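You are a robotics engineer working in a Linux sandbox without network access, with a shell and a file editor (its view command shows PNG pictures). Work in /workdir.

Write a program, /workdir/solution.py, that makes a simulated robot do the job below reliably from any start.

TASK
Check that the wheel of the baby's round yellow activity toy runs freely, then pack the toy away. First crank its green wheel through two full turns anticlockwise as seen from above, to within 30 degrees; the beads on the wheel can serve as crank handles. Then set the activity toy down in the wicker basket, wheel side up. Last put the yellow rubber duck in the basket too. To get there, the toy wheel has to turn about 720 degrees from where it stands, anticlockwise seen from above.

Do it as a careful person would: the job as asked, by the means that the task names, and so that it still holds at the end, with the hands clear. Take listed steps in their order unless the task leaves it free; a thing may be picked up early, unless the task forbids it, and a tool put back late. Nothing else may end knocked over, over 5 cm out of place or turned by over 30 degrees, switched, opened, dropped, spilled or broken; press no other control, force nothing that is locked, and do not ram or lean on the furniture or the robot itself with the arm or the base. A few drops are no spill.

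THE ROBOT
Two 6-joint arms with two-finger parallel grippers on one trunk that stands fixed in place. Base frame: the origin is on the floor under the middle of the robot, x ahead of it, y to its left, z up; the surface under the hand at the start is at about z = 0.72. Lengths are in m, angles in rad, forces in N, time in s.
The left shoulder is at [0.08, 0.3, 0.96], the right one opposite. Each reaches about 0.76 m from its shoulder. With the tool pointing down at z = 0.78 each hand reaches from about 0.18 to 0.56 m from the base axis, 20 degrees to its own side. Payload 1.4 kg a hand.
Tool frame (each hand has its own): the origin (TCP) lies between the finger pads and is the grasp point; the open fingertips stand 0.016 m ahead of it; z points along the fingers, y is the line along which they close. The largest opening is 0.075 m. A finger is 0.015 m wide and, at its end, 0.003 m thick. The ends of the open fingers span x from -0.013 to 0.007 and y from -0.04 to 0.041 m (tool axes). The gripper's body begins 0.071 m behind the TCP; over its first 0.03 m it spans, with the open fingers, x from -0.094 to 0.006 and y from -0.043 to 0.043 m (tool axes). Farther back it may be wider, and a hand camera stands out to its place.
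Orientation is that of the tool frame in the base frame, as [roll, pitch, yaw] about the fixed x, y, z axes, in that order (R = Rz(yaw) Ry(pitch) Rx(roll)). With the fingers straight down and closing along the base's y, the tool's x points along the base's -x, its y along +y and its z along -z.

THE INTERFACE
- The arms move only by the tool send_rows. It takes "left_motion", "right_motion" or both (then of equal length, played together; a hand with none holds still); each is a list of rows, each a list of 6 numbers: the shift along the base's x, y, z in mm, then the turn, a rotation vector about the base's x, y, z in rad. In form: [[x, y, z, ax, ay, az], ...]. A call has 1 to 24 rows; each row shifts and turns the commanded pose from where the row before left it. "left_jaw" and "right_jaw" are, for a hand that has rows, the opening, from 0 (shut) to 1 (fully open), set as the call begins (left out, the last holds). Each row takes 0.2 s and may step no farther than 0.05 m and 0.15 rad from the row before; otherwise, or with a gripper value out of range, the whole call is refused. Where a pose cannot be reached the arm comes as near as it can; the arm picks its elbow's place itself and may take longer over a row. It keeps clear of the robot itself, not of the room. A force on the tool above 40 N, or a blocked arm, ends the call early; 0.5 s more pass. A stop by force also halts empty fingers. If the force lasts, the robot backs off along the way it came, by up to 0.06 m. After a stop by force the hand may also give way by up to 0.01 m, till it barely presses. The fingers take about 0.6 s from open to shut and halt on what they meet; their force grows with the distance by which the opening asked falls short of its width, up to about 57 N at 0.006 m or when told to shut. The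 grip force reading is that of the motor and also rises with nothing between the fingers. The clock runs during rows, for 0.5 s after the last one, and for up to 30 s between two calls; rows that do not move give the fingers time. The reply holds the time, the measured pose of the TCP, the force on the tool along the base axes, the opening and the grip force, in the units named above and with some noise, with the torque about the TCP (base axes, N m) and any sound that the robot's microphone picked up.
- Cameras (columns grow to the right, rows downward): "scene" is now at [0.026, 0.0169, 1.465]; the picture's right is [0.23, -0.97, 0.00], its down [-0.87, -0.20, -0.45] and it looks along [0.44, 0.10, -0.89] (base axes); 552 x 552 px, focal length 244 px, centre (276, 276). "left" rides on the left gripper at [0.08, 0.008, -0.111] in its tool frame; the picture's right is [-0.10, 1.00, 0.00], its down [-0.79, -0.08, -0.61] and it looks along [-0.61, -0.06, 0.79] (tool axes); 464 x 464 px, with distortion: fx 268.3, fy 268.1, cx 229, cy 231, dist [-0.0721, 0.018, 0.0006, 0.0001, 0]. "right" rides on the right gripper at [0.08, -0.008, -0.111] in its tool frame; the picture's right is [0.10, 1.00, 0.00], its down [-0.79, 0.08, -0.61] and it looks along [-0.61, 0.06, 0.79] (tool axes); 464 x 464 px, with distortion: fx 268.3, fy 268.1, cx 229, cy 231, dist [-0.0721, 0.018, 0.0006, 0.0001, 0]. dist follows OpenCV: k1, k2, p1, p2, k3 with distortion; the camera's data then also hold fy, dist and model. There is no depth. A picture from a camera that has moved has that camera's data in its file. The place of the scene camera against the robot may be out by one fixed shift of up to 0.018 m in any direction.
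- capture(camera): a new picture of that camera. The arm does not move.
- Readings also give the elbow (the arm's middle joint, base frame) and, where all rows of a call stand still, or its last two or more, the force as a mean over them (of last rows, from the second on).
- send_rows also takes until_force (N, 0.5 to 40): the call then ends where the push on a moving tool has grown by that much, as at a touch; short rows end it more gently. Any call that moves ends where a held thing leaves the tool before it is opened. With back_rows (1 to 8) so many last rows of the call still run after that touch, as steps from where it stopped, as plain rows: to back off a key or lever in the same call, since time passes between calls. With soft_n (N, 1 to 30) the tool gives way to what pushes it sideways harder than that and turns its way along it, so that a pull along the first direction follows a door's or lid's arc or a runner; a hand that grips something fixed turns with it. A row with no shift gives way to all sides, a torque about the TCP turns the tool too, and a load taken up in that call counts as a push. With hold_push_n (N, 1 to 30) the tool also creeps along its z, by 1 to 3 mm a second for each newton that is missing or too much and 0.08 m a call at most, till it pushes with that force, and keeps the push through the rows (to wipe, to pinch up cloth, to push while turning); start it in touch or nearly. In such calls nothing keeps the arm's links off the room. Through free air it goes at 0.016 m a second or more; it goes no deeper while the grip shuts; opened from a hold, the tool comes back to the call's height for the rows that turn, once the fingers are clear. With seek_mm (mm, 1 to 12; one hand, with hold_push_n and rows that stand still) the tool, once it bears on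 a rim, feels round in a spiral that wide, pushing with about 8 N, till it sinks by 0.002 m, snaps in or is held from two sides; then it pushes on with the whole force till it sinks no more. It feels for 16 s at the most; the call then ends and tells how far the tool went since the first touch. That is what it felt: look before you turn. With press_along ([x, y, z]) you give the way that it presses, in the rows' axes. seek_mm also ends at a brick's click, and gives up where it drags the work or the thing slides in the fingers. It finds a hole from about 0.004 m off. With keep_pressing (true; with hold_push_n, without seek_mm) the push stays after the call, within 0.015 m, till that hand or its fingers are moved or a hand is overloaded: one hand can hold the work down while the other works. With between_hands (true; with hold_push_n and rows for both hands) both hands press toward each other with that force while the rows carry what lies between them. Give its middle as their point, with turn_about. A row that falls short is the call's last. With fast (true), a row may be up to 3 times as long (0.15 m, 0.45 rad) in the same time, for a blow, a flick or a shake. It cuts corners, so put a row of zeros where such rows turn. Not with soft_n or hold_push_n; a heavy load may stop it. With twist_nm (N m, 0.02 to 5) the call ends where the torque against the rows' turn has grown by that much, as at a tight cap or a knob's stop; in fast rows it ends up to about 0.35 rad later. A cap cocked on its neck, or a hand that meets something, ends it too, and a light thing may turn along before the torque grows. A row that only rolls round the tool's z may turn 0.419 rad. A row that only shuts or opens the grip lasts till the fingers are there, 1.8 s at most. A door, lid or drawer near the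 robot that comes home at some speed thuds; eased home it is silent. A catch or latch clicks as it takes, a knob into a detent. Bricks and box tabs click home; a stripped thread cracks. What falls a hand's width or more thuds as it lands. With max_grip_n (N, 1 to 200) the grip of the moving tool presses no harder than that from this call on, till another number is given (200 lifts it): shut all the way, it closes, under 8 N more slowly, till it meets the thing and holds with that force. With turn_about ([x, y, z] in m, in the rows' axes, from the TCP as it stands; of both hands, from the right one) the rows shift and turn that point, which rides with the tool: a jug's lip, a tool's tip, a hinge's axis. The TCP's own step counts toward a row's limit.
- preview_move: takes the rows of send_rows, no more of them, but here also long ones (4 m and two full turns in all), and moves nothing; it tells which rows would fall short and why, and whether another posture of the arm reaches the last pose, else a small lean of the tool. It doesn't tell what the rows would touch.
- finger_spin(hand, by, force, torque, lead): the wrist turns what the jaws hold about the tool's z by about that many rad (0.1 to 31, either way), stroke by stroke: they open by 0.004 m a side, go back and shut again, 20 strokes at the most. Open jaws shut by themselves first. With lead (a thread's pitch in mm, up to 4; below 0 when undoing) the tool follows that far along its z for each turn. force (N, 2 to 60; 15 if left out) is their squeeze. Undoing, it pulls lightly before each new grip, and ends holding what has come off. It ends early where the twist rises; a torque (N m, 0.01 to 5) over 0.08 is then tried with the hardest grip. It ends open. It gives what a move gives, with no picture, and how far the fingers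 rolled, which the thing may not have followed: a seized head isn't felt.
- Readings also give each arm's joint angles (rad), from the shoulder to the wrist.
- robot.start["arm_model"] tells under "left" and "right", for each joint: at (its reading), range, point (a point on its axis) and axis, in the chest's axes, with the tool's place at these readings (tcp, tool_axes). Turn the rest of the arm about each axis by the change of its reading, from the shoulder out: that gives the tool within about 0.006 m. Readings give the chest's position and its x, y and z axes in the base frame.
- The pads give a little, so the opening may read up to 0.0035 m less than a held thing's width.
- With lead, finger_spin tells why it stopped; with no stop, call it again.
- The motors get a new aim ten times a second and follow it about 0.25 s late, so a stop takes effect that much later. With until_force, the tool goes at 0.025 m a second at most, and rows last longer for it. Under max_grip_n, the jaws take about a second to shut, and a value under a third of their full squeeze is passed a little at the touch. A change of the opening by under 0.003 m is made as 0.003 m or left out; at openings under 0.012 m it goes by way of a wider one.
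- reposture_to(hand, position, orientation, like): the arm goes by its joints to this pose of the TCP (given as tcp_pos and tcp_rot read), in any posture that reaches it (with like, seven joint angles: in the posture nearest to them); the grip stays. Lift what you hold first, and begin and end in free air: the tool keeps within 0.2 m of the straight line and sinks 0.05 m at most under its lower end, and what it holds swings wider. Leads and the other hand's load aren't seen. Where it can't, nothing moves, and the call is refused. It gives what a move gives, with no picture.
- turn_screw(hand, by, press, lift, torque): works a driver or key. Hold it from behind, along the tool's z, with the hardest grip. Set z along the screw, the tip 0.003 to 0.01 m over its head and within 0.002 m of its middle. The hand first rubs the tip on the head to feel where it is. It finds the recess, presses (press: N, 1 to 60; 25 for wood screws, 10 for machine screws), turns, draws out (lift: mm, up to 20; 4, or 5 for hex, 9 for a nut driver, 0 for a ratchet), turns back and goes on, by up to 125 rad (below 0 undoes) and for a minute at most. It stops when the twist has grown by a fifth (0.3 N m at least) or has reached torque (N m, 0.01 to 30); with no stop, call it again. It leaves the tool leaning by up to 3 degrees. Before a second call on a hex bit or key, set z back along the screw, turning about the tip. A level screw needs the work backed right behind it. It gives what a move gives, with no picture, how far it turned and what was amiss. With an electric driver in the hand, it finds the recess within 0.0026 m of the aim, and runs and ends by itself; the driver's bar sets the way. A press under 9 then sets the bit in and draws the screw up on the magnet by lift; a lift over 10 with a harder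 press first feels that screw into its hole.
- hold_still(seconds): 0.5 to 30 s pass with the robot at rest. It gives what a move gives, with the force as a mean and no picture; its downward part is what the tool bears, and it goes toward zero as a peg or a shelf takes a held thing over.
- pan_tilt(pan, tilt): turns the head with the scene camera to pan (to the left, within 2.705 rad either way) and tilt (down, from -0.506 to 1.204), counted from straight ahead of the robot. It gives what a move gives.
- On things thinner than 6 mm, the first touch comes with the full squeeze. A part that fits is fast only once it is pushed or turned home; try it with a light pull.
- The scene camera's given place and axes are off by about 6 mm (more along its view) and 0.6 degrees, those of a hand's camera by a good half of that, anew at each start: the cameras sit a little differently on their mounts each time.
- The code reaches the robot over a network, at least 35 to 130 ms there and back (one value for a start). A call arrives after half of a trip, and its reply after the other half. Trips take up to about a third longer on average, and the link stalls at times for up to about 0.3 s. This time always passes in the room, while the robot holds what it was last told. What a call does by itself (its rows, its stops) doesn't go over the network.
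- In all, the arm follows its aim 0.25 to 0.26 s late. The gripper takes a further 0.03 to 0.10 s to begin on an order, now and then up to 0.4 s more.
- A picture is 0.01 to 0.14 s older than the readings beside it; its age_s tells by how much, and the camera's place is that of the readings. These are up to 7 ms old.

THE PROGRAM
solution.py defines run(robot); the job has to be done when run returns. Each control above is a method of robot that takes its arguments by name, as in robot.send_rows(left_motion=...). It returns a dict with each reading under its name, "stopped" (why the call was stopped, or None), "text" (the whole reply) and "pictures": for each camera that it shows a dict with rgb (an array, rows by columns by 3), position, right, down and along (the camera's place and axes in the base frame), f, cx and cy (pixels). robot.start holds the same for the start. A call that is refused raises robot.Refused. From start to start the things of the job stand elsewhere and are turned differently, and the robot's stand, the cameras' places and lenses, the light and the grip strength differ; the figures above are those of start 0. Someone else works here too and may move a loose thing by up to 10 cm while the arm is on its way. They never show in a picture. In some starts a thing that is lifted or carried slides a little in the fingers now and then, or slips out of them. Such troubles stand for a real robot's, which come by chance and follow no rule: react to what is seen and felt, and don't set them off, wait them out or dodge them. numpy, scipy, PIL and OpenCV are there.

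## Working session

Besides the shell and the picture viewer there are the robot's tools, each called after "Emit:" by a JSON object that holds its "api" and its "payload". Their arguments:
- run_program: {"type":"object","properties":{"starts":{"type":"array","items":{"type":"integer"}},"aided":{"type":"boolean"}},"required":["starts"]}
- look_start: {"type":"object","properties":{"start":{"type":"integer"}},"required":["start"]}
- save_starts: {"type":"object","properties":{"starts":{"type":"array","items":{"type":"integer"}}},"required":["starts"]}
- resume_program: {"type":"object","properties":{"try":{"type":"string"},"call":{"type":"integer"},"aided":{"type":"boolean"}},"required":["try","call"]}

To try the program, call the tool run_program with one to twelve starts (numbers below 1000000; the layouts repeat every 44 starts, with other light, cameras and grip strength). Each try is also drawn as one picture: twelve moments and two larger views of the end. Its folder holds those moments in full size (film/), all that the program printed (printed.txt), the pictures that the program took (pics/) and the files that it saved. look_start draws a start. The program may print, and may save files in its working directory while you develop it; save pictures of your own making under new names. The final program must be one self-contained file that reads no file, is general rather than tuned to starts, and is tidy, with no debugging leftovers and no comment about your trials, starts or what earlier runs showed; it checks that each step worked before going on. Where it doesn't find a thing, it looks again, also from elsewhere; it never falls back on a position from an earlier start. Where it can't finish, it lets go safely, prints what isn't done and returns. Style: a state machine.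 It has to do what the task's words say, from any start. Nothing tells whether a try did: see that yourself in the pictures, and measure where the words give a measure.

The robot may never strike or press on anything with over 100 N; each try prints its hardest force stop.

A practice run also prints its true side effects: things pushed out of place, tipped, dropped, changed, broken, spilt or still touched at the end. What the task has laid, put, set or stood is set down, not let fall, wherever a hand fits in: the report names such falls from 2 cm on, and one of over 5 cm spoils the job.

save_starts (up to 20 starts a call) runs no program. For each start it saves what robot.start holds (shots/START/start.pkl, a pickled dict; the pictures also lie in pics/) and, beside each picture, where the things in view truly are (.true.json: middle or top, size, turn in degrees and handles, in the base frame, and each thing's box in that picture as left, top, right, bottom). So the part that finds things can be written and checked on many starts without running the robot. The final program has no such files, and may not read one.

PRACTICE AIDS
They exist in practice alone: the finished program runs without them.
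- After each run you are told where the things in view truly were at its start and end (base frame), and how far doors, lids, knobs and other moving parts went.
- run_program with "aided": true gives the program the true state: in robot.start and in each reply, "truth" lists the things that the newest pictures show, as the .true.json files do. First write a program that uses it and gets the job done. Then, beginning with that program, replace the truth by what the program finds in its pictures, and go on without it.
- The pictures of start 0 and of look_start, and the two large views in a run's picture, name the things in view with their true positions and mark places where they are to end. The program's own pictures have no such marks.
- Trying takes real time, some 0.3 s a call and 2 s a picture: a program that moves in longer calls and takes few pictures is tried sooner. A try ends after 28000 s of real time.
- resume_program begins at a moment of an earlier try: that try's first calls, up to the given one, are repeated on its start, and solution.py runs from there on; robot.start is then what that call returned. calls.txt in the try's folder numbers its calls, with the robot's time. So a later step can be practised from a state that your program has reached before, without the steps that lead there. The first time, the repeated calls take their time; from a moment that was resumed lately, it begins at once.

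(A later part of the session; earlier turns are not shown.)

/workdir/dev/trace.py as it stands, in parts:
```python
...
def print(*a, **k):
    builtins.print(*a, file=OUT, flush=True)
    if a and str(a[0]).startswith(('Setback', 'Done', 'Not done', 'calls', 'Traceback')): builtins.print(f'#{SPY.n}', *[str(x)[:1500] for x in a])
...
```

Emit:
{"api": "run_program", "payload": {"starts": [176,177,178,179,180,181,182,183,184,185,186,187]}}

```text
start 176: the program ran to its end; ended at 391 s after 330 calls; force stops 0; side effects: none; picture: runs/031_start176/film.png
truly, at the start (base frame, m): toy wheel middle [0.562, -0.077, 0.759], turned to 0.0 degrees (shut 0.0, open 180.0); baby activity toy middle [0.561, -0.079, 0.736], turned 154.0 degrees; wicker basket top [0.361, 0.223, 0.728], turned 10.0 degrees; rubber duck middle [0.572, -0.269, 0.758], turned 16.0 degrees; wicker basket middle [0.361, 0.223, 0.785], turned 10.0 degrees; toy car middle [0.35, -0.42, 0.751], turned -90.0 degrees; right toy key middle [0.537, -0.025, 0.754], slid to -0.0 (shut 0.0, open 0.003); screwdriver middle [0.718, 0.351, 0.733], turned 42.0 degrees; left toy key middle [0.618, -0.065, 0.754], slid to -0.0 (shut 0.0, open 0.003); screwdriver middle [0.68, -0.568, 0.731], turned 84.0 degrees; loose right pink cabinet door middle [0.692, 0.627, 0.855], turned 132.0 degrees
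truly, at the end (base frame, m): toy wheel middle [0.313, 0.211, 0.767], turned to 720.9 degrees (shut 0.0, open 180.0); baby activity toy middle [0.311, 0.211, 0.744], turned 101.0 degrees; wicker basket top [0.361, 0.223, 0.728], turned 10.0 degrees; rubber duck middle [0.442, 0.277, 0.766], turned 94.0 degrees; wicker basket middle [0.361, 0.223, 0.785], turned 10.0 degrees; toy car middle [0.35, -0.42, 0.751], turned -90.0 degrees; right toy key middle [0.34, 0.262, 0.762], slid to -0.0 (shut 0.0, open 0.003)
truly, parts that move: toy wheel turns from 0 (shut) to 180 (open) degrees: 0 at the start, -0.4 to 720.9 on the way, 720.9 at the end; right toy key slides from 0 (shut) to 3 (open) mm: -0 at the start, -0 to -0 on the way, -0 at the end; left toy key slides from 0 (shut) to 3 (open) mm: -0 at the start, -0 to -0 on the way, -0 at the end; right pink door pivot pin slides from 0 (shut) to 8 (open) mm: -0 at the start, -0 to -0 on the way, -0 at the end; left teal door pivot pin slides from 0 (shut) to 8 (open) mm: -0 at the start, -0 to -0 on the way, -0 at the end; right orange cabinet door turns from 0 (shut) to 150 (open) degrees: 0 at the start, 0 to 0 on the way, 0 at the end
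Setback: the rubber duck slipped out of the right hand
Setback: the rubber duck slipped out of the right hand
Done: the wheel turned 721 degrees; the toy and the duck are in the basket.

start 177: the program ran to its end; ended at 515 s after 443 calls; force stops 0; side effects: none; picture: runs/031_start177/film.png
truly, at the start (base frame, m): toy wheel middle [0.549, -0.192, 0.759], turned to 0.0 degrees (shut 0.0, open 180.0); baby activity toy middle [0.549, -0.19, 0.736], turned 6.0 degrees; wicker basket top [0.435, 0.203, 0.728], turned 66.0 degrees; rubber duck middle [0.504, -0.396, 0.758], turned 144.0 degrees; wicker basket middle [0.435, 0.203, 0.785], turned 66.0 degrees; toy car middle [0.4, -0.42, 0.751], turned -90.0 degrees; left toy key middle [0.508, -0.233, 0.754], slid to -0.0 (shut 0.0, open 0.003); right toy key middle [0.598, -0.223, 0.754], slid to -0.0 (shut 0.0, open 0.003); screwdriver middle [0.768, 0.351, 0.733], turned 42.0 degrees; screwdriver middle [0.73, -0.568, 0.731], turned 84.0 degrees
truly, at the end (base frame, m): toy wheel middle [0.41, 0.158, 0.767], turned to 706.1 degrees (shut 0.0, open 180.0); baby activity toy middle [0.408, 0.159, 0.744], turned 68.0 degrees; wicker basket top [0.435, 0.203, 0.728], turned 66.0 degrees; rubber duck middle [0.453, 0.299, 0.766], turned -136.0 degrees; wicker basket middle [0.435, 0.203, 0.785], turned 66.0 degrees; toy car middle [0.4, -0.42, 0.751], turned -90.0 degrees
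truly, parts that move: toy wheel turns from 0 (shut) to 180 (open) degrees: 0 at the start, -0.6 to 717.7 on the way, 706.1 at the end; left toy key slides from 0 (shut) to 3 (open) mm: -0 at the start, -0 to -0 on the way, -0 at the end; right toy key slides from 0 (shut) to 3 (open) mm: -0 at the start, -0 to -0 on the way, -0 at the end
Setback: the wheel did not follow the hand
Setback: the fingers missed the activity toy
Setback: the activity toy slipped out of the right hand
Done: the wheel turned 706 degrees; the toy and the duck are in the basket.

start 178: the program ran to its end; ended at 336 s after 263 calls; force stops 0; side effects: none; picture: runs/031_start178/film.png
truly, at the start (base frame, m): toy wheel middle [0.292, -0.132, 0.759], turned to 0.0 degrees (shut 0.0, open 180.0); baby activity toy middle [0.291, -0.134, 0.736], turned 154.0 degrees; wicker basket top [0.382, 0.208, 0.728], turned -144.0 degrees; rubber duck middle [0.608, -0.23, 0.758], turned -52.0 degrees; wicker basket middle [0.382, 0.208, 0.785], turned -144.0 degrees; toy car middle [0.35, -0.42, 0.751], turned -90.0 degrees; left toy key middle [0.348, -0.12, 0.754], slid to -0.0 (shut 0.0, open 0.003); right toy key middle [0.267, -0.08, 0.754], slid to -0.0 (shut 0.0, open 0.003); screwdriver middle [0.718, 0.351, 0.733], turned 42.0 degrees; screwdriver middle [0.68, -0.568, 0.731], turned 84.0 degrees; loose right pink cabinet door middle [0.692, 0.627, 0.855], turned 132.0 degrees
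truly, at the end (base frame, m): toy wheel middle [0.35, 0.179, 0.767], turned to 724.2 degrees (shut 0.0, open 180.0); baby activity toy middle [0.348, 0.178, 0.744], turned 129.0 degrees; wicker basket top [0.382, 0.208, 0.728], turned -144.0 degrees; rubber duck middle [0.48, 0.241, 0.766], turned -73.0 degrees; wicker basket middle [0.382, 0.208, 0.785], turned -144.0 degrees; toy car middle [0.35, -0.42, 0.751], turned -90.0 degrees; right toy key middle [0.349, 0.237, 0.762], slid to -0.0 (shut 0.0, open 0.003)
truly, parts that move: toy wheel turns from 0 (shut) to 180 (open) degrees: 0 at the start, -0.1 to 724.5 on the way, 724.2 at the end; left toy key slides from 0 (shut) to 3 (open) mm: -0 at the start, -0 to -0 on the way, -0 at the end; right toy key slides from 0 (shut) to 3 (open) mm: -0 at the start, -0 to -0 on the way, -0 at the end; right orange cabinet door turns from 0 (shut) to 150 (open) degrees: 0 at the start, 0 to 0 on the way, 0 at the end; left orange cabinet door turns from 0 (shut) to 150 (open) degrees: 0 at the start, 0 to 0 on the way, 0 at the end; loose left panel upper front barb slides from 0 (shut) to 4 (open) mm: -0 at the start, -0 to -0 on the way, -0 at the end
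Setback: the rubber duck slipped out of the right hand
Done: the wheel turned 724 degrees; the toy and the duck are in the basket.

start 179: the program ran to its end; ended at 362 s after 303 calls; force stops 0; side effects: none; picture: runs/031_start179/film.png
truly, at the start (base frame, m): toy wheel middle [0.459, -0.182, 0.759], turned to 0.0 degrees (shut 0.0, open 180.0); baby activity toy middle [0.461, -0.182, 0.736], turned -101.0 degrees; wicker basket top [0.443, 0.291, 0.728], turned -3.0 degrees; rubber duck middle [0.656, -0.298, 0.758], turned 116.0 degrees; wicker basket middle [0.443, 0.291, 0.785], turned -3.0 degrees; right toy key middle [0.415, -0.219, 0.754], slid to -0.0 (shut 0.0, open 0.003); toy car middle [0.45, -0.37, 0.751], turned -90.0 degrees; left toy key middle [0.432, -0.131, 0.754], slid to -0.0 (shut 0.0, open 0.003); screwdriver middle [0.818, 0.401, 0.733], turned 42.0 degrees
truly, at the end (base frame, m): toy wheel middle [0.503, 0.289, 0.767], turned to 714.1 degrees (shut 0.0, open 180.0); baby activity toy middle [0.505, 0.289, 0.744], turned -87.0 degrees; wicker basket top [0.443, 0.291, 0.728], turned -3.0 degrees; rubber duck middle [0.347, 0.263, 0.766], turned 174.0 degrees; wicker basket middle [0.443, 0.291, 0.785], turned -3.0 degrees; toy car middle [0.45, -0.37, 0.751], turned -90.0 degrees; left toy key middle [0.465, 0.332, 0.762], slid to -0.0 (shut 0.0, open 0.003)
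truly, parts that move: toy wheel turns from 0 (shut) to 180 (open) degrees: 0 at the start, 0 to 720.7 on the way, 714.1 at the end; right toy key slides from 0 (shut) to 3 (open) mm: -0 at the start, -0 to -0 on the way, -0 at the end; left toy key slides from 0 (shut) to 3 (open) mm: -0 at the start, -0 to -0 on the way, -0 at the end; left teal door pivot pin slides from 0 (shut) to 8 (open) mm: -0 at the start, -0 to -0 on the way, -0 at the end; left pink door pivot pin slides from 0 (shut) to 8 (open) mm: -0 at the start, -0 to -0 on the way, -0 at the end; right orange cabinet door turns from 0 (shut) to 150 (open) degrees: 0 at the start, 0 to 0 on the way, 0 at the end; left orange cabinet door turns from 0 (shut) to 150 (open) degrees: 0 at the start, 0 to 0 on the way, 0 at the end
Done: the wheel turned 715 degrees; the toy and the duck are in the basket.

start 180: the program ran to its end; ended at 425 s after 365 calls; force stops 0; side effects: none; picture: runs/031_start180/film.png
truly, at the start (base frame, m): toy wheel middle [0.603, -0.18, 0.759], turned to 0.0 degrees (shut 0.0, open 180.0); baby activity toy middle [0.604, -0.178, 0.736], turned -37.0 degrees; wicker basket top [0.474, 0.214, 0.728], turned -180.0 degrees; rubber duck middle [0.716, -0.399, 0.758], turned 37.0 degrees; wicker basket middle [0.474, 0.214, 0.785], turned -180.0 degrees; toy car middle [0.45, -0.47, 0.751], turned -90.0 degrees; left toy key middle [0.545, -0.182, 0.754], slid to -0.0 (shut 0.0, open 0.003); right toy key middle [0.617, -0.235, 0.754], slid to -0.0 (shut 0.0, open 0.003); right pink door pivot pin middle [0.608, 0.55, 0.866], slid to -0.0 (shut 0.0, open 0.008); right pink door handle screw middle [0.641, 0.533, 0.884], turned to 0.0 degrees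 (shut 0.0, open 720.0); screwdriver middle [0.818, 0.301, 0.733], turned 42.0 degrees; right teal door pivot pin middle [0.678, 0.614, 0.759], slid to -0.0 (shut 0.0, open 0.008)
truly, at the end (base frame, m): toy wheel middle [0.527, 0.215, 0.767], turned to 726.6 degrees (shut 0.0, open 180.0); baby activity toy middle [0.527, 0.217, 0.744], turned 4.0 degrees; wicker basket top [0.474, 0.214, 0.728], turned -180.0 degrees; rubber duck middle [0.382, 0.199, 0.766], turned 144.0 degrees; wicker basket middle [0.474, 0.214, 0.785], turned -180.0 degrees; toy car middle [0.45, -0.47, 0.751], turned -90.0 degrees
truly, parts that move: toy wheel turns from 0 (shut) to 180 (open) degrees: 0 at the start, 0 to 730.5 on the way, 726.6 at the end; left toy key slides from 0 (shut) to 3 (open) mm: -0 at the start, -0 to -0 on the way, -0 at the end; right toy key slides from 0 (shut) to 3 (open) mm: -0 at the start, -0 to -0 on the way, -0 at the end; right pink door pivot pin slides from 0 (shut) to 8 (open) mm: -0 at the start, -0 to -0 on the way, -0 at the end; right pink door handle screw turns from 0 (shut) to 720 (open) degrees: 0 at the start, 0 to 0 on the way, 0 at the end; right teal door pivot pin slides from 0 (shut) to 8 (open) mm: -0 at the start, -0 to -0 on the way, -0 at the end; right orange cabinet door turns from 0 (shut) to 150 (open) degrees: 0 at the start, 0 to 0 on the way, 0 at the end; left orange cabinet door turns from 0 (shut) to 150 (open) degrees: 0 at the start, 0 to 0 on the way, 0 at the end
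Done: the wheel turned 726 degrees; the toy and the duck are in the basket.

start 181: the program ran to its end; ended at 359 s after 305 calls; force stops 0; side effects: none; picture: runs/031_start181/film.png
truly, at the start (base frame, m): toy wheel middle [0.46, -0.003, 0.759], turned to 0.0 degrees (shut 0.0, open 180.0); baby activity toy middle [0.46, -0.005, 0.736], turned -173.0 degrees; wicker basket top [0.428, 0.356, 0.728], turned 167.0 degrees; rubber duck middle [0.522, -0.175, 0.758], turned 139.0 degrees; wicker basket middle [0.428, 0.356, 0.785], turned 167.0 degrees; toy car middle [0.35, -0.32, 0.751], turned -90.0 degrees; right toy key middle [0.411, 0.027, 0.754], slid to -0.0 (shut 0.0, open 0.003); left toy key middle [0.5, 0.038, 0.754], slid to -0.0 (shut 0.0, open 0.003); left teal door handle screw middle [0.648, 0.582, 0.754], turned to -0.0 degrees (shut 0.0, open 720.0); left pink door pivot pin middle [0.697, 0.577, 0.785], slid to -0.0 (shut 0.0, open 0.008)
truly, at the end (base frame, m): toy wheel middle [0.484, 0.345, 0.767], turned to 709.9 degrees (shut 0.0, open 180.0); baby activity toy middle [0.484, 0.343, 0.744], turned 175.0 degrees; wicker basket top [0.428, 0.356, 0.728], turned 167.0 degrees; rubber duck middle [0.334, 0.347, 0.766], turned 149.0 degrees; wicker basket middle [0.428, 0.356, 0.785], turned 167.0 degrees; toy car middle [0.35, -0.32, 0.751], turned -90.0 degrees; cabinet top panel middle [0.334, -0.815, 0.74], turned -94.0 degrees; right toy key middle [0.442, 0.385, 0.762], slid to -0.0 (shut 0.0, open 0.003)
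truly, parts that move: toy wheel turns from 0 (shut) to 180 (open) degrees: 0 at the start, -0.1 to 720 on the way, 709.9 at the end; right toy key slides from 0 (shut) to 3 (open) mm: -0 at the start, -0 to -0 on the way, -0 at the end; left toy key slides from 0 (shut) to 3 (open) mm: -0 at the start, -0 to -0 on the way, -0 at the end; left teal door handle screw turns from 0 (shut) to 720 (open) degrees: -0 at the start, -0 to -0 on the way, -0 at the end; left pink door pivot pin slides from 0 (shut) to 8 (open) mm: -0 at the start, -0 to -0 on the way, -0 at the end; left teal door pivot pin slides from 0 (shut) to 8 (open) mm: -0 at the start, -0 to -0 on the way, -0 at the end
Done: the wheel turned 709 degrees; the toy and the duck are in the basket.

start 182: the program ran to its end; ended at 339 s after 280 calls; force stops 0; side effects: none; picture: runs/031_start182/film.png
truly, at the start (base frame, m): toy wheel middle [0.384, -0.165, 0.759], turned to 0.0 degrees (shut 0.0, open 180.0); baby activity toy middle [0.382, -0.165, 0.736], turned 76.0 degrees; wicker basket top [0.414, 0.199, 0.728], turned -98.0 degrees; rubber duck middle [0.586, -0.264, 0.758], turned 21.0 degrees; wicker basket middle [0.414, 0.199, 0.785], turned -98.0 degrees; left toy key middle [0.408, -0.218, 0.754], slid to -0.0 (shut 0.0, open 0.003); toy car middle [0.35, -0.42, 0.751], turned -90.0 degrees; right toy key middle [0.43, -0.131, 0.754], slid to -0.0 (shut 0.0, open 0.003); screwdriver middle [0.718, 0.351, 0.733], turned 42.0 degrees; screwdriver middle [0.68, -0.568, 0.731], turned 84.0 degrees; loose right pink cabinet door middle [0.692, 0.627, 0.855], turned 132.0 degrees
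truly, at the end (base frame, m): toy wheel middle [0.405, 0.154, 0.767], turned to 717.0 degrees (shut 0.0, open 180.0); baby activity toy middle [0.403, 0.154, 0.744], turned 83.0 degrees; wicker basket top [0.414, 0.199, 0.728], turned -98.0 degrees; rubber duck middle [0.398, 0.302, 0.766], turned 127.0 degrees; wicker basket middle [0.414, 0.199, 0.785], turned -98.0 degrees; toy car middle [0.35, -0.42, 0.751], turned -90.0 degrees
truly, parts that move: toy wheel turns from 0 (shut) to 180 (open) degrees: 0 at the start, -0.1 to 717 on the way, 717 at the end; left toy key slides from 0 (shut) to 3 (open) mm: -0 at the start, -0 to -0 on the way, -0 at the end; right toy key slides from 0 (shut) to 3 (open) mm: -0 at the start, -0 to -0 on the way, -0 at the end; right pink door pivot pin slides from 0 (shut) to 8 (open) mm: -0 at the start, -0 to -0 on the way, -0 at the end; right orange cabinet door turns from 0 (shut) to 150 (open) degrees: 0 at the start, 0 to 0 on the way, 0 at the end
Done: the wheel turned 717 degrees; the toy and the duck are in the basket.

start 183: the program ran to its end; ended at 346 s after 277 calls; force stops 0; side effects: none; picture: runs/031_start183/film.png
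truly, at the start (base frame, m): toy wheel middle [0.392, -0.045, 0.759], turned to 0.0 degrees (shut 0.0, open 180.0); baby activity toy middle [0.392, -0.043, 0.736], turned -5.0 degrees; wicker basket top [0.388, 0.225, 0.728], turned -178.0 degrees; rubber duck middle [0.58, -0.268, 0.758], turned 2.0 degrees; wicker basket middle [0.388, 0.225, 0.785], turned -178.0 degrees; toy car middle [0.3, -0.32, 0.751], turned -90.0 degrees; right toy key middle [0.434, -0.085, 0.754], slid to -0.0 (shut 0.0, open 0.003); left toy key middle [0.344, -0.077, 0.754], slid to -0.0 (shut 0.0, open 0.003); screwdriver middle [0.63, -0.468, 0.731], turned 84.0 degrees; screwdriver middle [0.668, 0.451, 0.733], turned 42.0 degrees; left teal door pivot pin middle [0.604, 0.547, 0.733], slid to -0.0 (shut 0.0, open 0.008); left teal door handle screw middle [0.598, 0.582, 0.754], turned to -0.0 degrees (shut 0.0, open 720.0); left pink door pivot pin middle [0.647, 0.577, 0.785], slid to -0.0 (shut 0.0, open 0.008)
truly, at the end (base frame, m): toy wheel middle [0.44, 0.229, 0.767], turned to 718.3 degrees (shut 0.0, open 180.0); baby activity toy middle [0.44, 0.231, 0.744], turned 3.0 degrees; wicker basket top [0.388, 0.225, 0.728], turned -178.0 degrees; rubber duck middle [0.295, 0.208, 0.766], turned 133.0 degrees; wicker basket middle [0.388, 0.225, 0.785], turned -178.0 degrees; toy car middle [0.3, -0.32, 0.751], turned -90.0 degrees; cabinet top panel middle [0.284, -0.815, 0.74], turned -94.0 degrees
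truly, parts that move: toy wheel turns from 0 (shut) to 180 (open) degrees: 0 at the start, 0 to 719.9 on the way, 718.3 at the end; right toy key slides from 0 (shut) to 3 (open) mm: -0 at the start, -0 to -0 on the way, -0 at the end; left toy key slides from 0 (shut) to 3 (open) mm: -0 at the start, -0 to -0 on the way, -0 at the end; left teal door pivot pin slides from 0 (shut) to 8 (open) mm: -0 at the start, -0 to -0 on the way, -0 at the end; left teal door handle screw turns from 0 (shut) to 720 (open) degrees: -0 at the start, -0 to -0 on the way, -0 at the end; left pink door pivot pin slides from 0 (shut) to 8 (open) mm: -0 at the start, -0 to -0 on the way, -0 at the end; right orange cabinet door turns from 0 (shut) to 150 (open) degrees: 0 at the start, 0 to 0 on the way, 0 at the end; left orange cabinet door turns from 0 (shut) to 150 (open) degrees: 0 at the start, 0 to 0 on the way, 0 at the end
Done: the wheel turned 719 degrees; the toy and the duck are in the basket.

start 184: the program ran to its end; ended at 298 s after 255 calls; force stops 0; side effects: none; picture: runs/031_start184/film.png
truly, at the start (base frame, m): toy wheel middle [0.429, -0.075, 0.759], turned to 0.0 degrees (shut 0.0, open 180.0); baby activity toy middle [0.427, -0.075, 0.736], turned 104.0 degrees; wicker basket top [0.482, 0.285, 0.728], turned 0.0 degrees; rubber duck middle [0.667, -0.264, 0.758], turned -102.0 degrees; wicker basket middle [0.482, 0.285, 0.785], turned 0.0 degrees; toy car middle [0.45, -0.37, 0.751], turned -90.0 degrees; left toy key middle [0.475, -0.109, 0.754], slid to -0.0 (shut 0.0, open 0.003); right toy key middle [0.453, -0.022, 0.754], slid to -0.0 (shut 0.0, open 0.003); screwdriver middle [0.818, 0.401, 0.733], turned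 42.0 degrees
truly, at the end (base frame, m): toy wheel middle [0.533, 0.285, 0.767], turned to 719.3 degrees (shut 0.0, open 180.0); baby activity toy middle [0.531, 0.285, 0.744], turned 87.0 degrees; wicker basket top [0.482, 0.285, 0.728], turned 0.0 degrees; rubber duck middle [0.391, 0.257, 0.766], turned -123.0 degrees; wicker basket middle [0.482, 0.285, 0.785], turned 0.0 degrees; toy car middle [0.45, -0.37, 0.751], turned -90.0 degrees
truly, parts that move: toy wheel turns from 0 (shut) to 180 (open) degrees: 0 at the start, -0.7 to 721.9 on the way, 719.3 at the end; left toy key slides from 0 (shut) to 3 (open) mm: -0 at the start, -0 to -0 on the way, -0 at the end; right toy key slides from 0 (shut) to 3 (open) mm: -0 at the start, -0 to -0 on the way, -0 at the end; left teal door pivot pin slides from 0 (shut) to 8 (open) mm: -0 at the start, -0 to -0 on the way, -0 at the end; right orange cabinet door turns from 0 (shut) to 150 (open) degrees: 0 at the start, 0 to 0 on the way, 0 at the end
Done: the wheel turned 719 degrees; the toy and the duck are in the basket.

start 185: the program ran to its end; ended at 341 s after 285 calls; force stops 0; side effects: none; picture: runs/031_start185/film.png
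truly, at the start (base frame, m): toy wheel middle [0.286, -0.281, 0.759], turned to 0.0 degrees (shut 0.0, open 180.0); baby activity toy middle [0.285, -0.282, 0.736], turned 134.0 degrees; wicker basket top [0.494, -0.062, 0.728], turned -44.0 degrees; rubber duck middle [0.172, -0.528, 0.758], turned -112.0 degrees; wicker basket middle [0.494, -0.062, 0.785], turned -44.0 degrees; left toy key middle [0.344, -0.288, 0.754], slid to -0.0 (shut 0.0, open 0.003); right toy key middle [0.281, -0.223, 0.754], slid to -0.0 (shut 0.0, open 0.003); microfibre cloth middle [0.731, -0.491, 0.726], its own corners [[0.685, -0.389, 0.723], [0.603, -0.501, 0.732], [0.796, -0.458, 0.728], [0.859, -0.479, 0.724]], 62% lying open; toy car middle [0.021, -0.474, 0.751], turned -135.0 degrees
truly, at the end (base frame, m): toy wheel middle [0.453, -0.029, 0.767], turned to 719.6 degrees (shut 0.0, open 180.0); baby activity toy middle [0.452, -0.03, 0.744], turned 144.0 degrees; wicker basket top [0.494, -0.062, 0.728], turned -44.0 degrees; rubber duck middle [0.536, -0.156, 0.766], turned 127.0 degrees; wicker basket middle [0.494, -0.062, 0.785], turned -44.0 degrees; toy car middle [0.021, -0.474, 0.751], turned -135.0 degrees; screwdriver middle [0.15, -0.812, 0.731], turned 39.0 degrees
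truly, parts that move: toy wheel turns from 0 (shut) to 180 (open) degrees: 0 at the start, 0 to 719.6 on the way, 719.6 at the end; left toy key slides from 0 (shut) to 3 (open) mm: -0 at the start, -0 to -0 on the way, -0 at the end; right toy key slides from 0 (shut) to 3 (open) mm: -0 at the start, -0 to -0 on the way, -0 at the end; left teal door pivot pin slides from 0 (shut) to 8 (open) mm: -0 at the start, -0 to -0 on the way, -0 at the end; right orange cabinet door turns from 0 (shut) to 150 (open) degrees: 0 at the start, 0 to 0 on the way, 0 at the end; left orange cabinet door turns from 0 (shut) to 150 (open) degrees: 0 at the start, 0 to 0 on the way, 0 at the end
Done: the wheel turned 720 degrees; the toy and the duck are in the basket.

start 186: the program ran to its end; ended at 413 s after 355 calls; force stops 0; side effects: none; picture: runs/031_start186/film.png
truly, at the start (base frame, m): toy wheel middle [0.404, -0.123, 0.759], turned to 0.0 degrees (shut 0.0, open 180.0); baby activity toy middle [0.404, -0.125, 0.736], turned -177.0 degrees; wicker basket top [0.411, 0.3, 0.728], turned 149.0 degrees; rubber duck middle [0.654, -0.227, 0.758], turned -158.0 degrees; wicker basket middle [0.411, 0.3, 0.785], turned 149.0 degrees; toy car middle [0.4, -0.32, 0.751], turned -90.0 degrees; right toy key middle [0.357, -0.089, 0.754], slid to -0.0 (shut 0.0, open 0.003); left toy key middle [0.447, -0.085, 0.754], slid to -0.0 (shut 0.0, open 0.003); screwdriver middle [0.768, 0.451, 0.733], turned 42.0 degrees
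truly, at the end (base frame, m): toy wheel middle [0.466, 0.278, 0.767], turned to 714.3 degrees (shut 0.0, open 180.0); baby activity toy middle [0.465, 0.276, 0.744], turned 148.0 degrees; wicker basket top [0.411, 0.3, 0.728], turned 149.0 degrees; rubber duck middle [0.353, 0.387, 0.766], turned -67.0 degrees; wicker basket middle [0.411, 0.3, 0.785], turned 149.0 degrees; toy car middle [0.4, -0.32, 0.751], turned -90.0 degrees; right toy key middle [0.446, 0.332, 0.762], slid to -0.0 (shut 0.0, open 0.003); cabinet top panel middle [0.384, -0.815, 0.74], turned -94.0 degrees
truly, parts that move: toy wheel turns from 0 (shut) to 180 (open) degrees: 0 at the start, 0 to 721 on the way, 714.3 at the end; right toy key slides from 0 (shut) to 3 (open) mm: -0 at the start, -0 to -0 on the way, -0 at the end; left toy key slides from 0 (shut) to 3 (open) mm: -0 at the start, -0 to -0 on the way, -0 at the end; right orange cabinet door turns from 0 (shut) to 150 (open) degrees: 0 at the start, 0 to 0 on the way, 0 at the end; right orange door handle screw turns from 0 (shut) to 720 (open) degrees: 0 at the start, 0 to 0 on the way, 0 at the end
Setback: the activity toy slipped out of the right hand
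Setback: the rubber duck slipped out of the right hand
Done: the wheel turned 715 degrees; the toy and the duck are in the basket.

start 187: the program ran to its end; ended at 354 s after 289 calls; force stops 0; side effects: none; picture: runs/031_start187/film.png
truly, at the start (base frame, m): toy wheel middle [0.415, -0.105, 0.759], turned to 0.0 degrees (shut 0.0, open 180.0); baby activity toy middle [0.415, -0.103, 0.736], turned 0.0 degrees; wicker basket top [0.408, 0.239, 0.728], turned -14.0 degrees; rubber duck middle [0.692, -0.289, 0.758], turned -158.0 degrees; wicker basket middle [0.408, 0.239, 0.785], turned -14.0 degrees; toy car middle [0.4, -0.42, 0.751], turned -90.0 degrees; left toy key middle [0.37, -0.141, 0.754], slid to -0.0 (shut 0.0, open 0.003); right toy key middle [0.46, -0.141, 0.754], slid to -0.0 (shut 0.0, open 0.003); screwdriver middle [0.768, 0.351, 0.733], turned 42.0 degrees; screwdriver middle [0.73, -0.568, 0.731], turned 84.0 degrees
truly, at the end (base frame, m): toy wheel middle [0.457, 0.224, 0.767], turned to 716.9 degrees (shut 0.0, open 180.0); baby activity toy middle [0.457, 0.226, 0.744], turned 1.0 degrees; wicker basket top [0.408, 0.239, 0.728], turned -14.0 degrees; rubber duck middle [0.326, 0.296, 0.766], turned -51.0 degrees; wicker basket middle [0.408, 0.239, 0.785], turned -14.0 degrees; toy car middle [0.4, -0.42, 0.751], turned -90.0 degrees
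truly, parts that move: toy wheel turns from 0 (shut) to 180 (open) degrees: 0 at the start, 0 to 717.5 on the way, 716.9 at the end; left toy key slides from 0 (shut) to 3 (open) mm: -0 at the start, -0 to -0 on the way, -0 at the end; right toy key slides from 0 (shut) to 3 (open) mm: -0 at the start, -0 to -0 on the way, -0 at the end; left teal door pivot pin slides from 0 (shut) to 8 (open) mm: -0 at the start, -0 to -0 on the way, -0 at the end; right orange cabinet door turns from 0 (shut) to 150 (open) degrees: 0 at the start, 0 to 0 on the way, 0 at the end; left orange cabinet door turns from 0 (shut) to 150 (open) degrees: 0 at the start, 0 to 0 on the way, 0 at the end; right orange door handle screw turns from 0 (shut) to 720 (open) degrees: 0 at the start, 0 to 0 on the way, 0 at the end
Done: the wheel turned 717 degrees; the toy and the duck are in the basket.
```

```bash
cd /workdir && cat > dev/t_miss.py <<'EOF'
import pickle, glob, numpy as np, re
rows = []
for f in sorted(glob.glob('runs/0[23]*/log.pkl')):
    run = f.split('/')[1]
    if int(run[:3]) < 21: continue
    try: start, log, views = pickle.load(open(f, 'rb'))
    except Exception as e: continue
    last = {}
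    for n, (name, k, r) in enumerate(log, 1):
        for a in ('left', 'right'):
            if name == 'send_rows' and k.get(a + '_jaw') == 0.0 and k.get('max_grip_n') == 200:
                prev = last[a]
                rows.append((run, n, r[a + '_joint angles'][3], r[a + '_joint angles'][1], 1000 * (r[a + '_tcp_pos'][2] - prev[2]), 1000 * np.linalg.norm(np.subtract(r[a + '_tcp_pos'], prev)[:2]), r[a + '_finger_gap']))
            if a + '_tcp_pos' in r: last[a] = r[a + '_tcp_pos']
    del log, views, start
pickle.dump(rows, open('/tmp/miss.pkl', 'wb'))
q = np.array([r[2:] for r in rows])
for lo, hi in ((0, .7), (.7, .8), (.8, .9), (.9, 1.0), (1.0, 1.1), (1.1, 1.25), (1.25, 1.5), (1.5, 2), (2, 3.2)):
    m = (q[:, 0] >= lo) & (q[:, 0] < hi)
    if m.any(): print(lo, hi, m.sum(), 'dz rms %.1f max %.1f' % (np.sqrt((q[m, 2] ** 2).mean()), abs(q[m, 2]).max()), 'dxy %.1f' % q[m, 3].mean(), 'missed', ((q[m, 4] < 0.049) | (q[m, 4] > 0.061)).sum())
for r in rows:
    if not 0.049 < r[6] < 0.061 or abs(r[4]) > 3: print(r)
EOF
python3 dev/t_miss.py; grep -l "did not follow\|missed the activity\|did not get round" runs/02[1-9]*/printed.txt runs/03*/printed.txt | xargs grep -c "did not follow\|missed the activity\|did not get round"
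```

```text
0.8 0.9 18 dz rms 3.6 max 10.9 dxy 1.1 missed 2
0.9 1.0 71 dz rms 0.6 max 2.8 dxy 0.7 missed 0
1.0 1.1 84 dz rms 1.2 max 9.6 dxy 0.8 missed 1
1.1 1.25 41 dz rms 0.5 max 1.9 dxy 0.7 missed 0
1.25 1.5 49 dz rms 0.4 max 1.4 dxy 0.7 missed 0
1.5 2 120 dz rms 0.4 max 1.6 dxy 0.5 missed 0
2 3.2 50 dz rms 0.3 max 0.6 dxy 0.5 missed 0
('025_start118', 78, 0.883, 1.124, 10.199999999999987, np.float64(4.494441010848868), 0.0)
('026_start17', 107, 1.035, 1.042, 9.600000000000053, np.float64(5.249761899362636), 0.0)
('030_start1', 190, 0.885, 1.114, 10.90000000000002, np.float64(5.423098745182459), 0.0)
runs/022_start99/printed.txt:1
runs/025_start118/printed.txt:1
runs/026_start17/printed.txt:1
runs/030_start1/printed.txt:1
runs/031_start177/printed.txt:2
```

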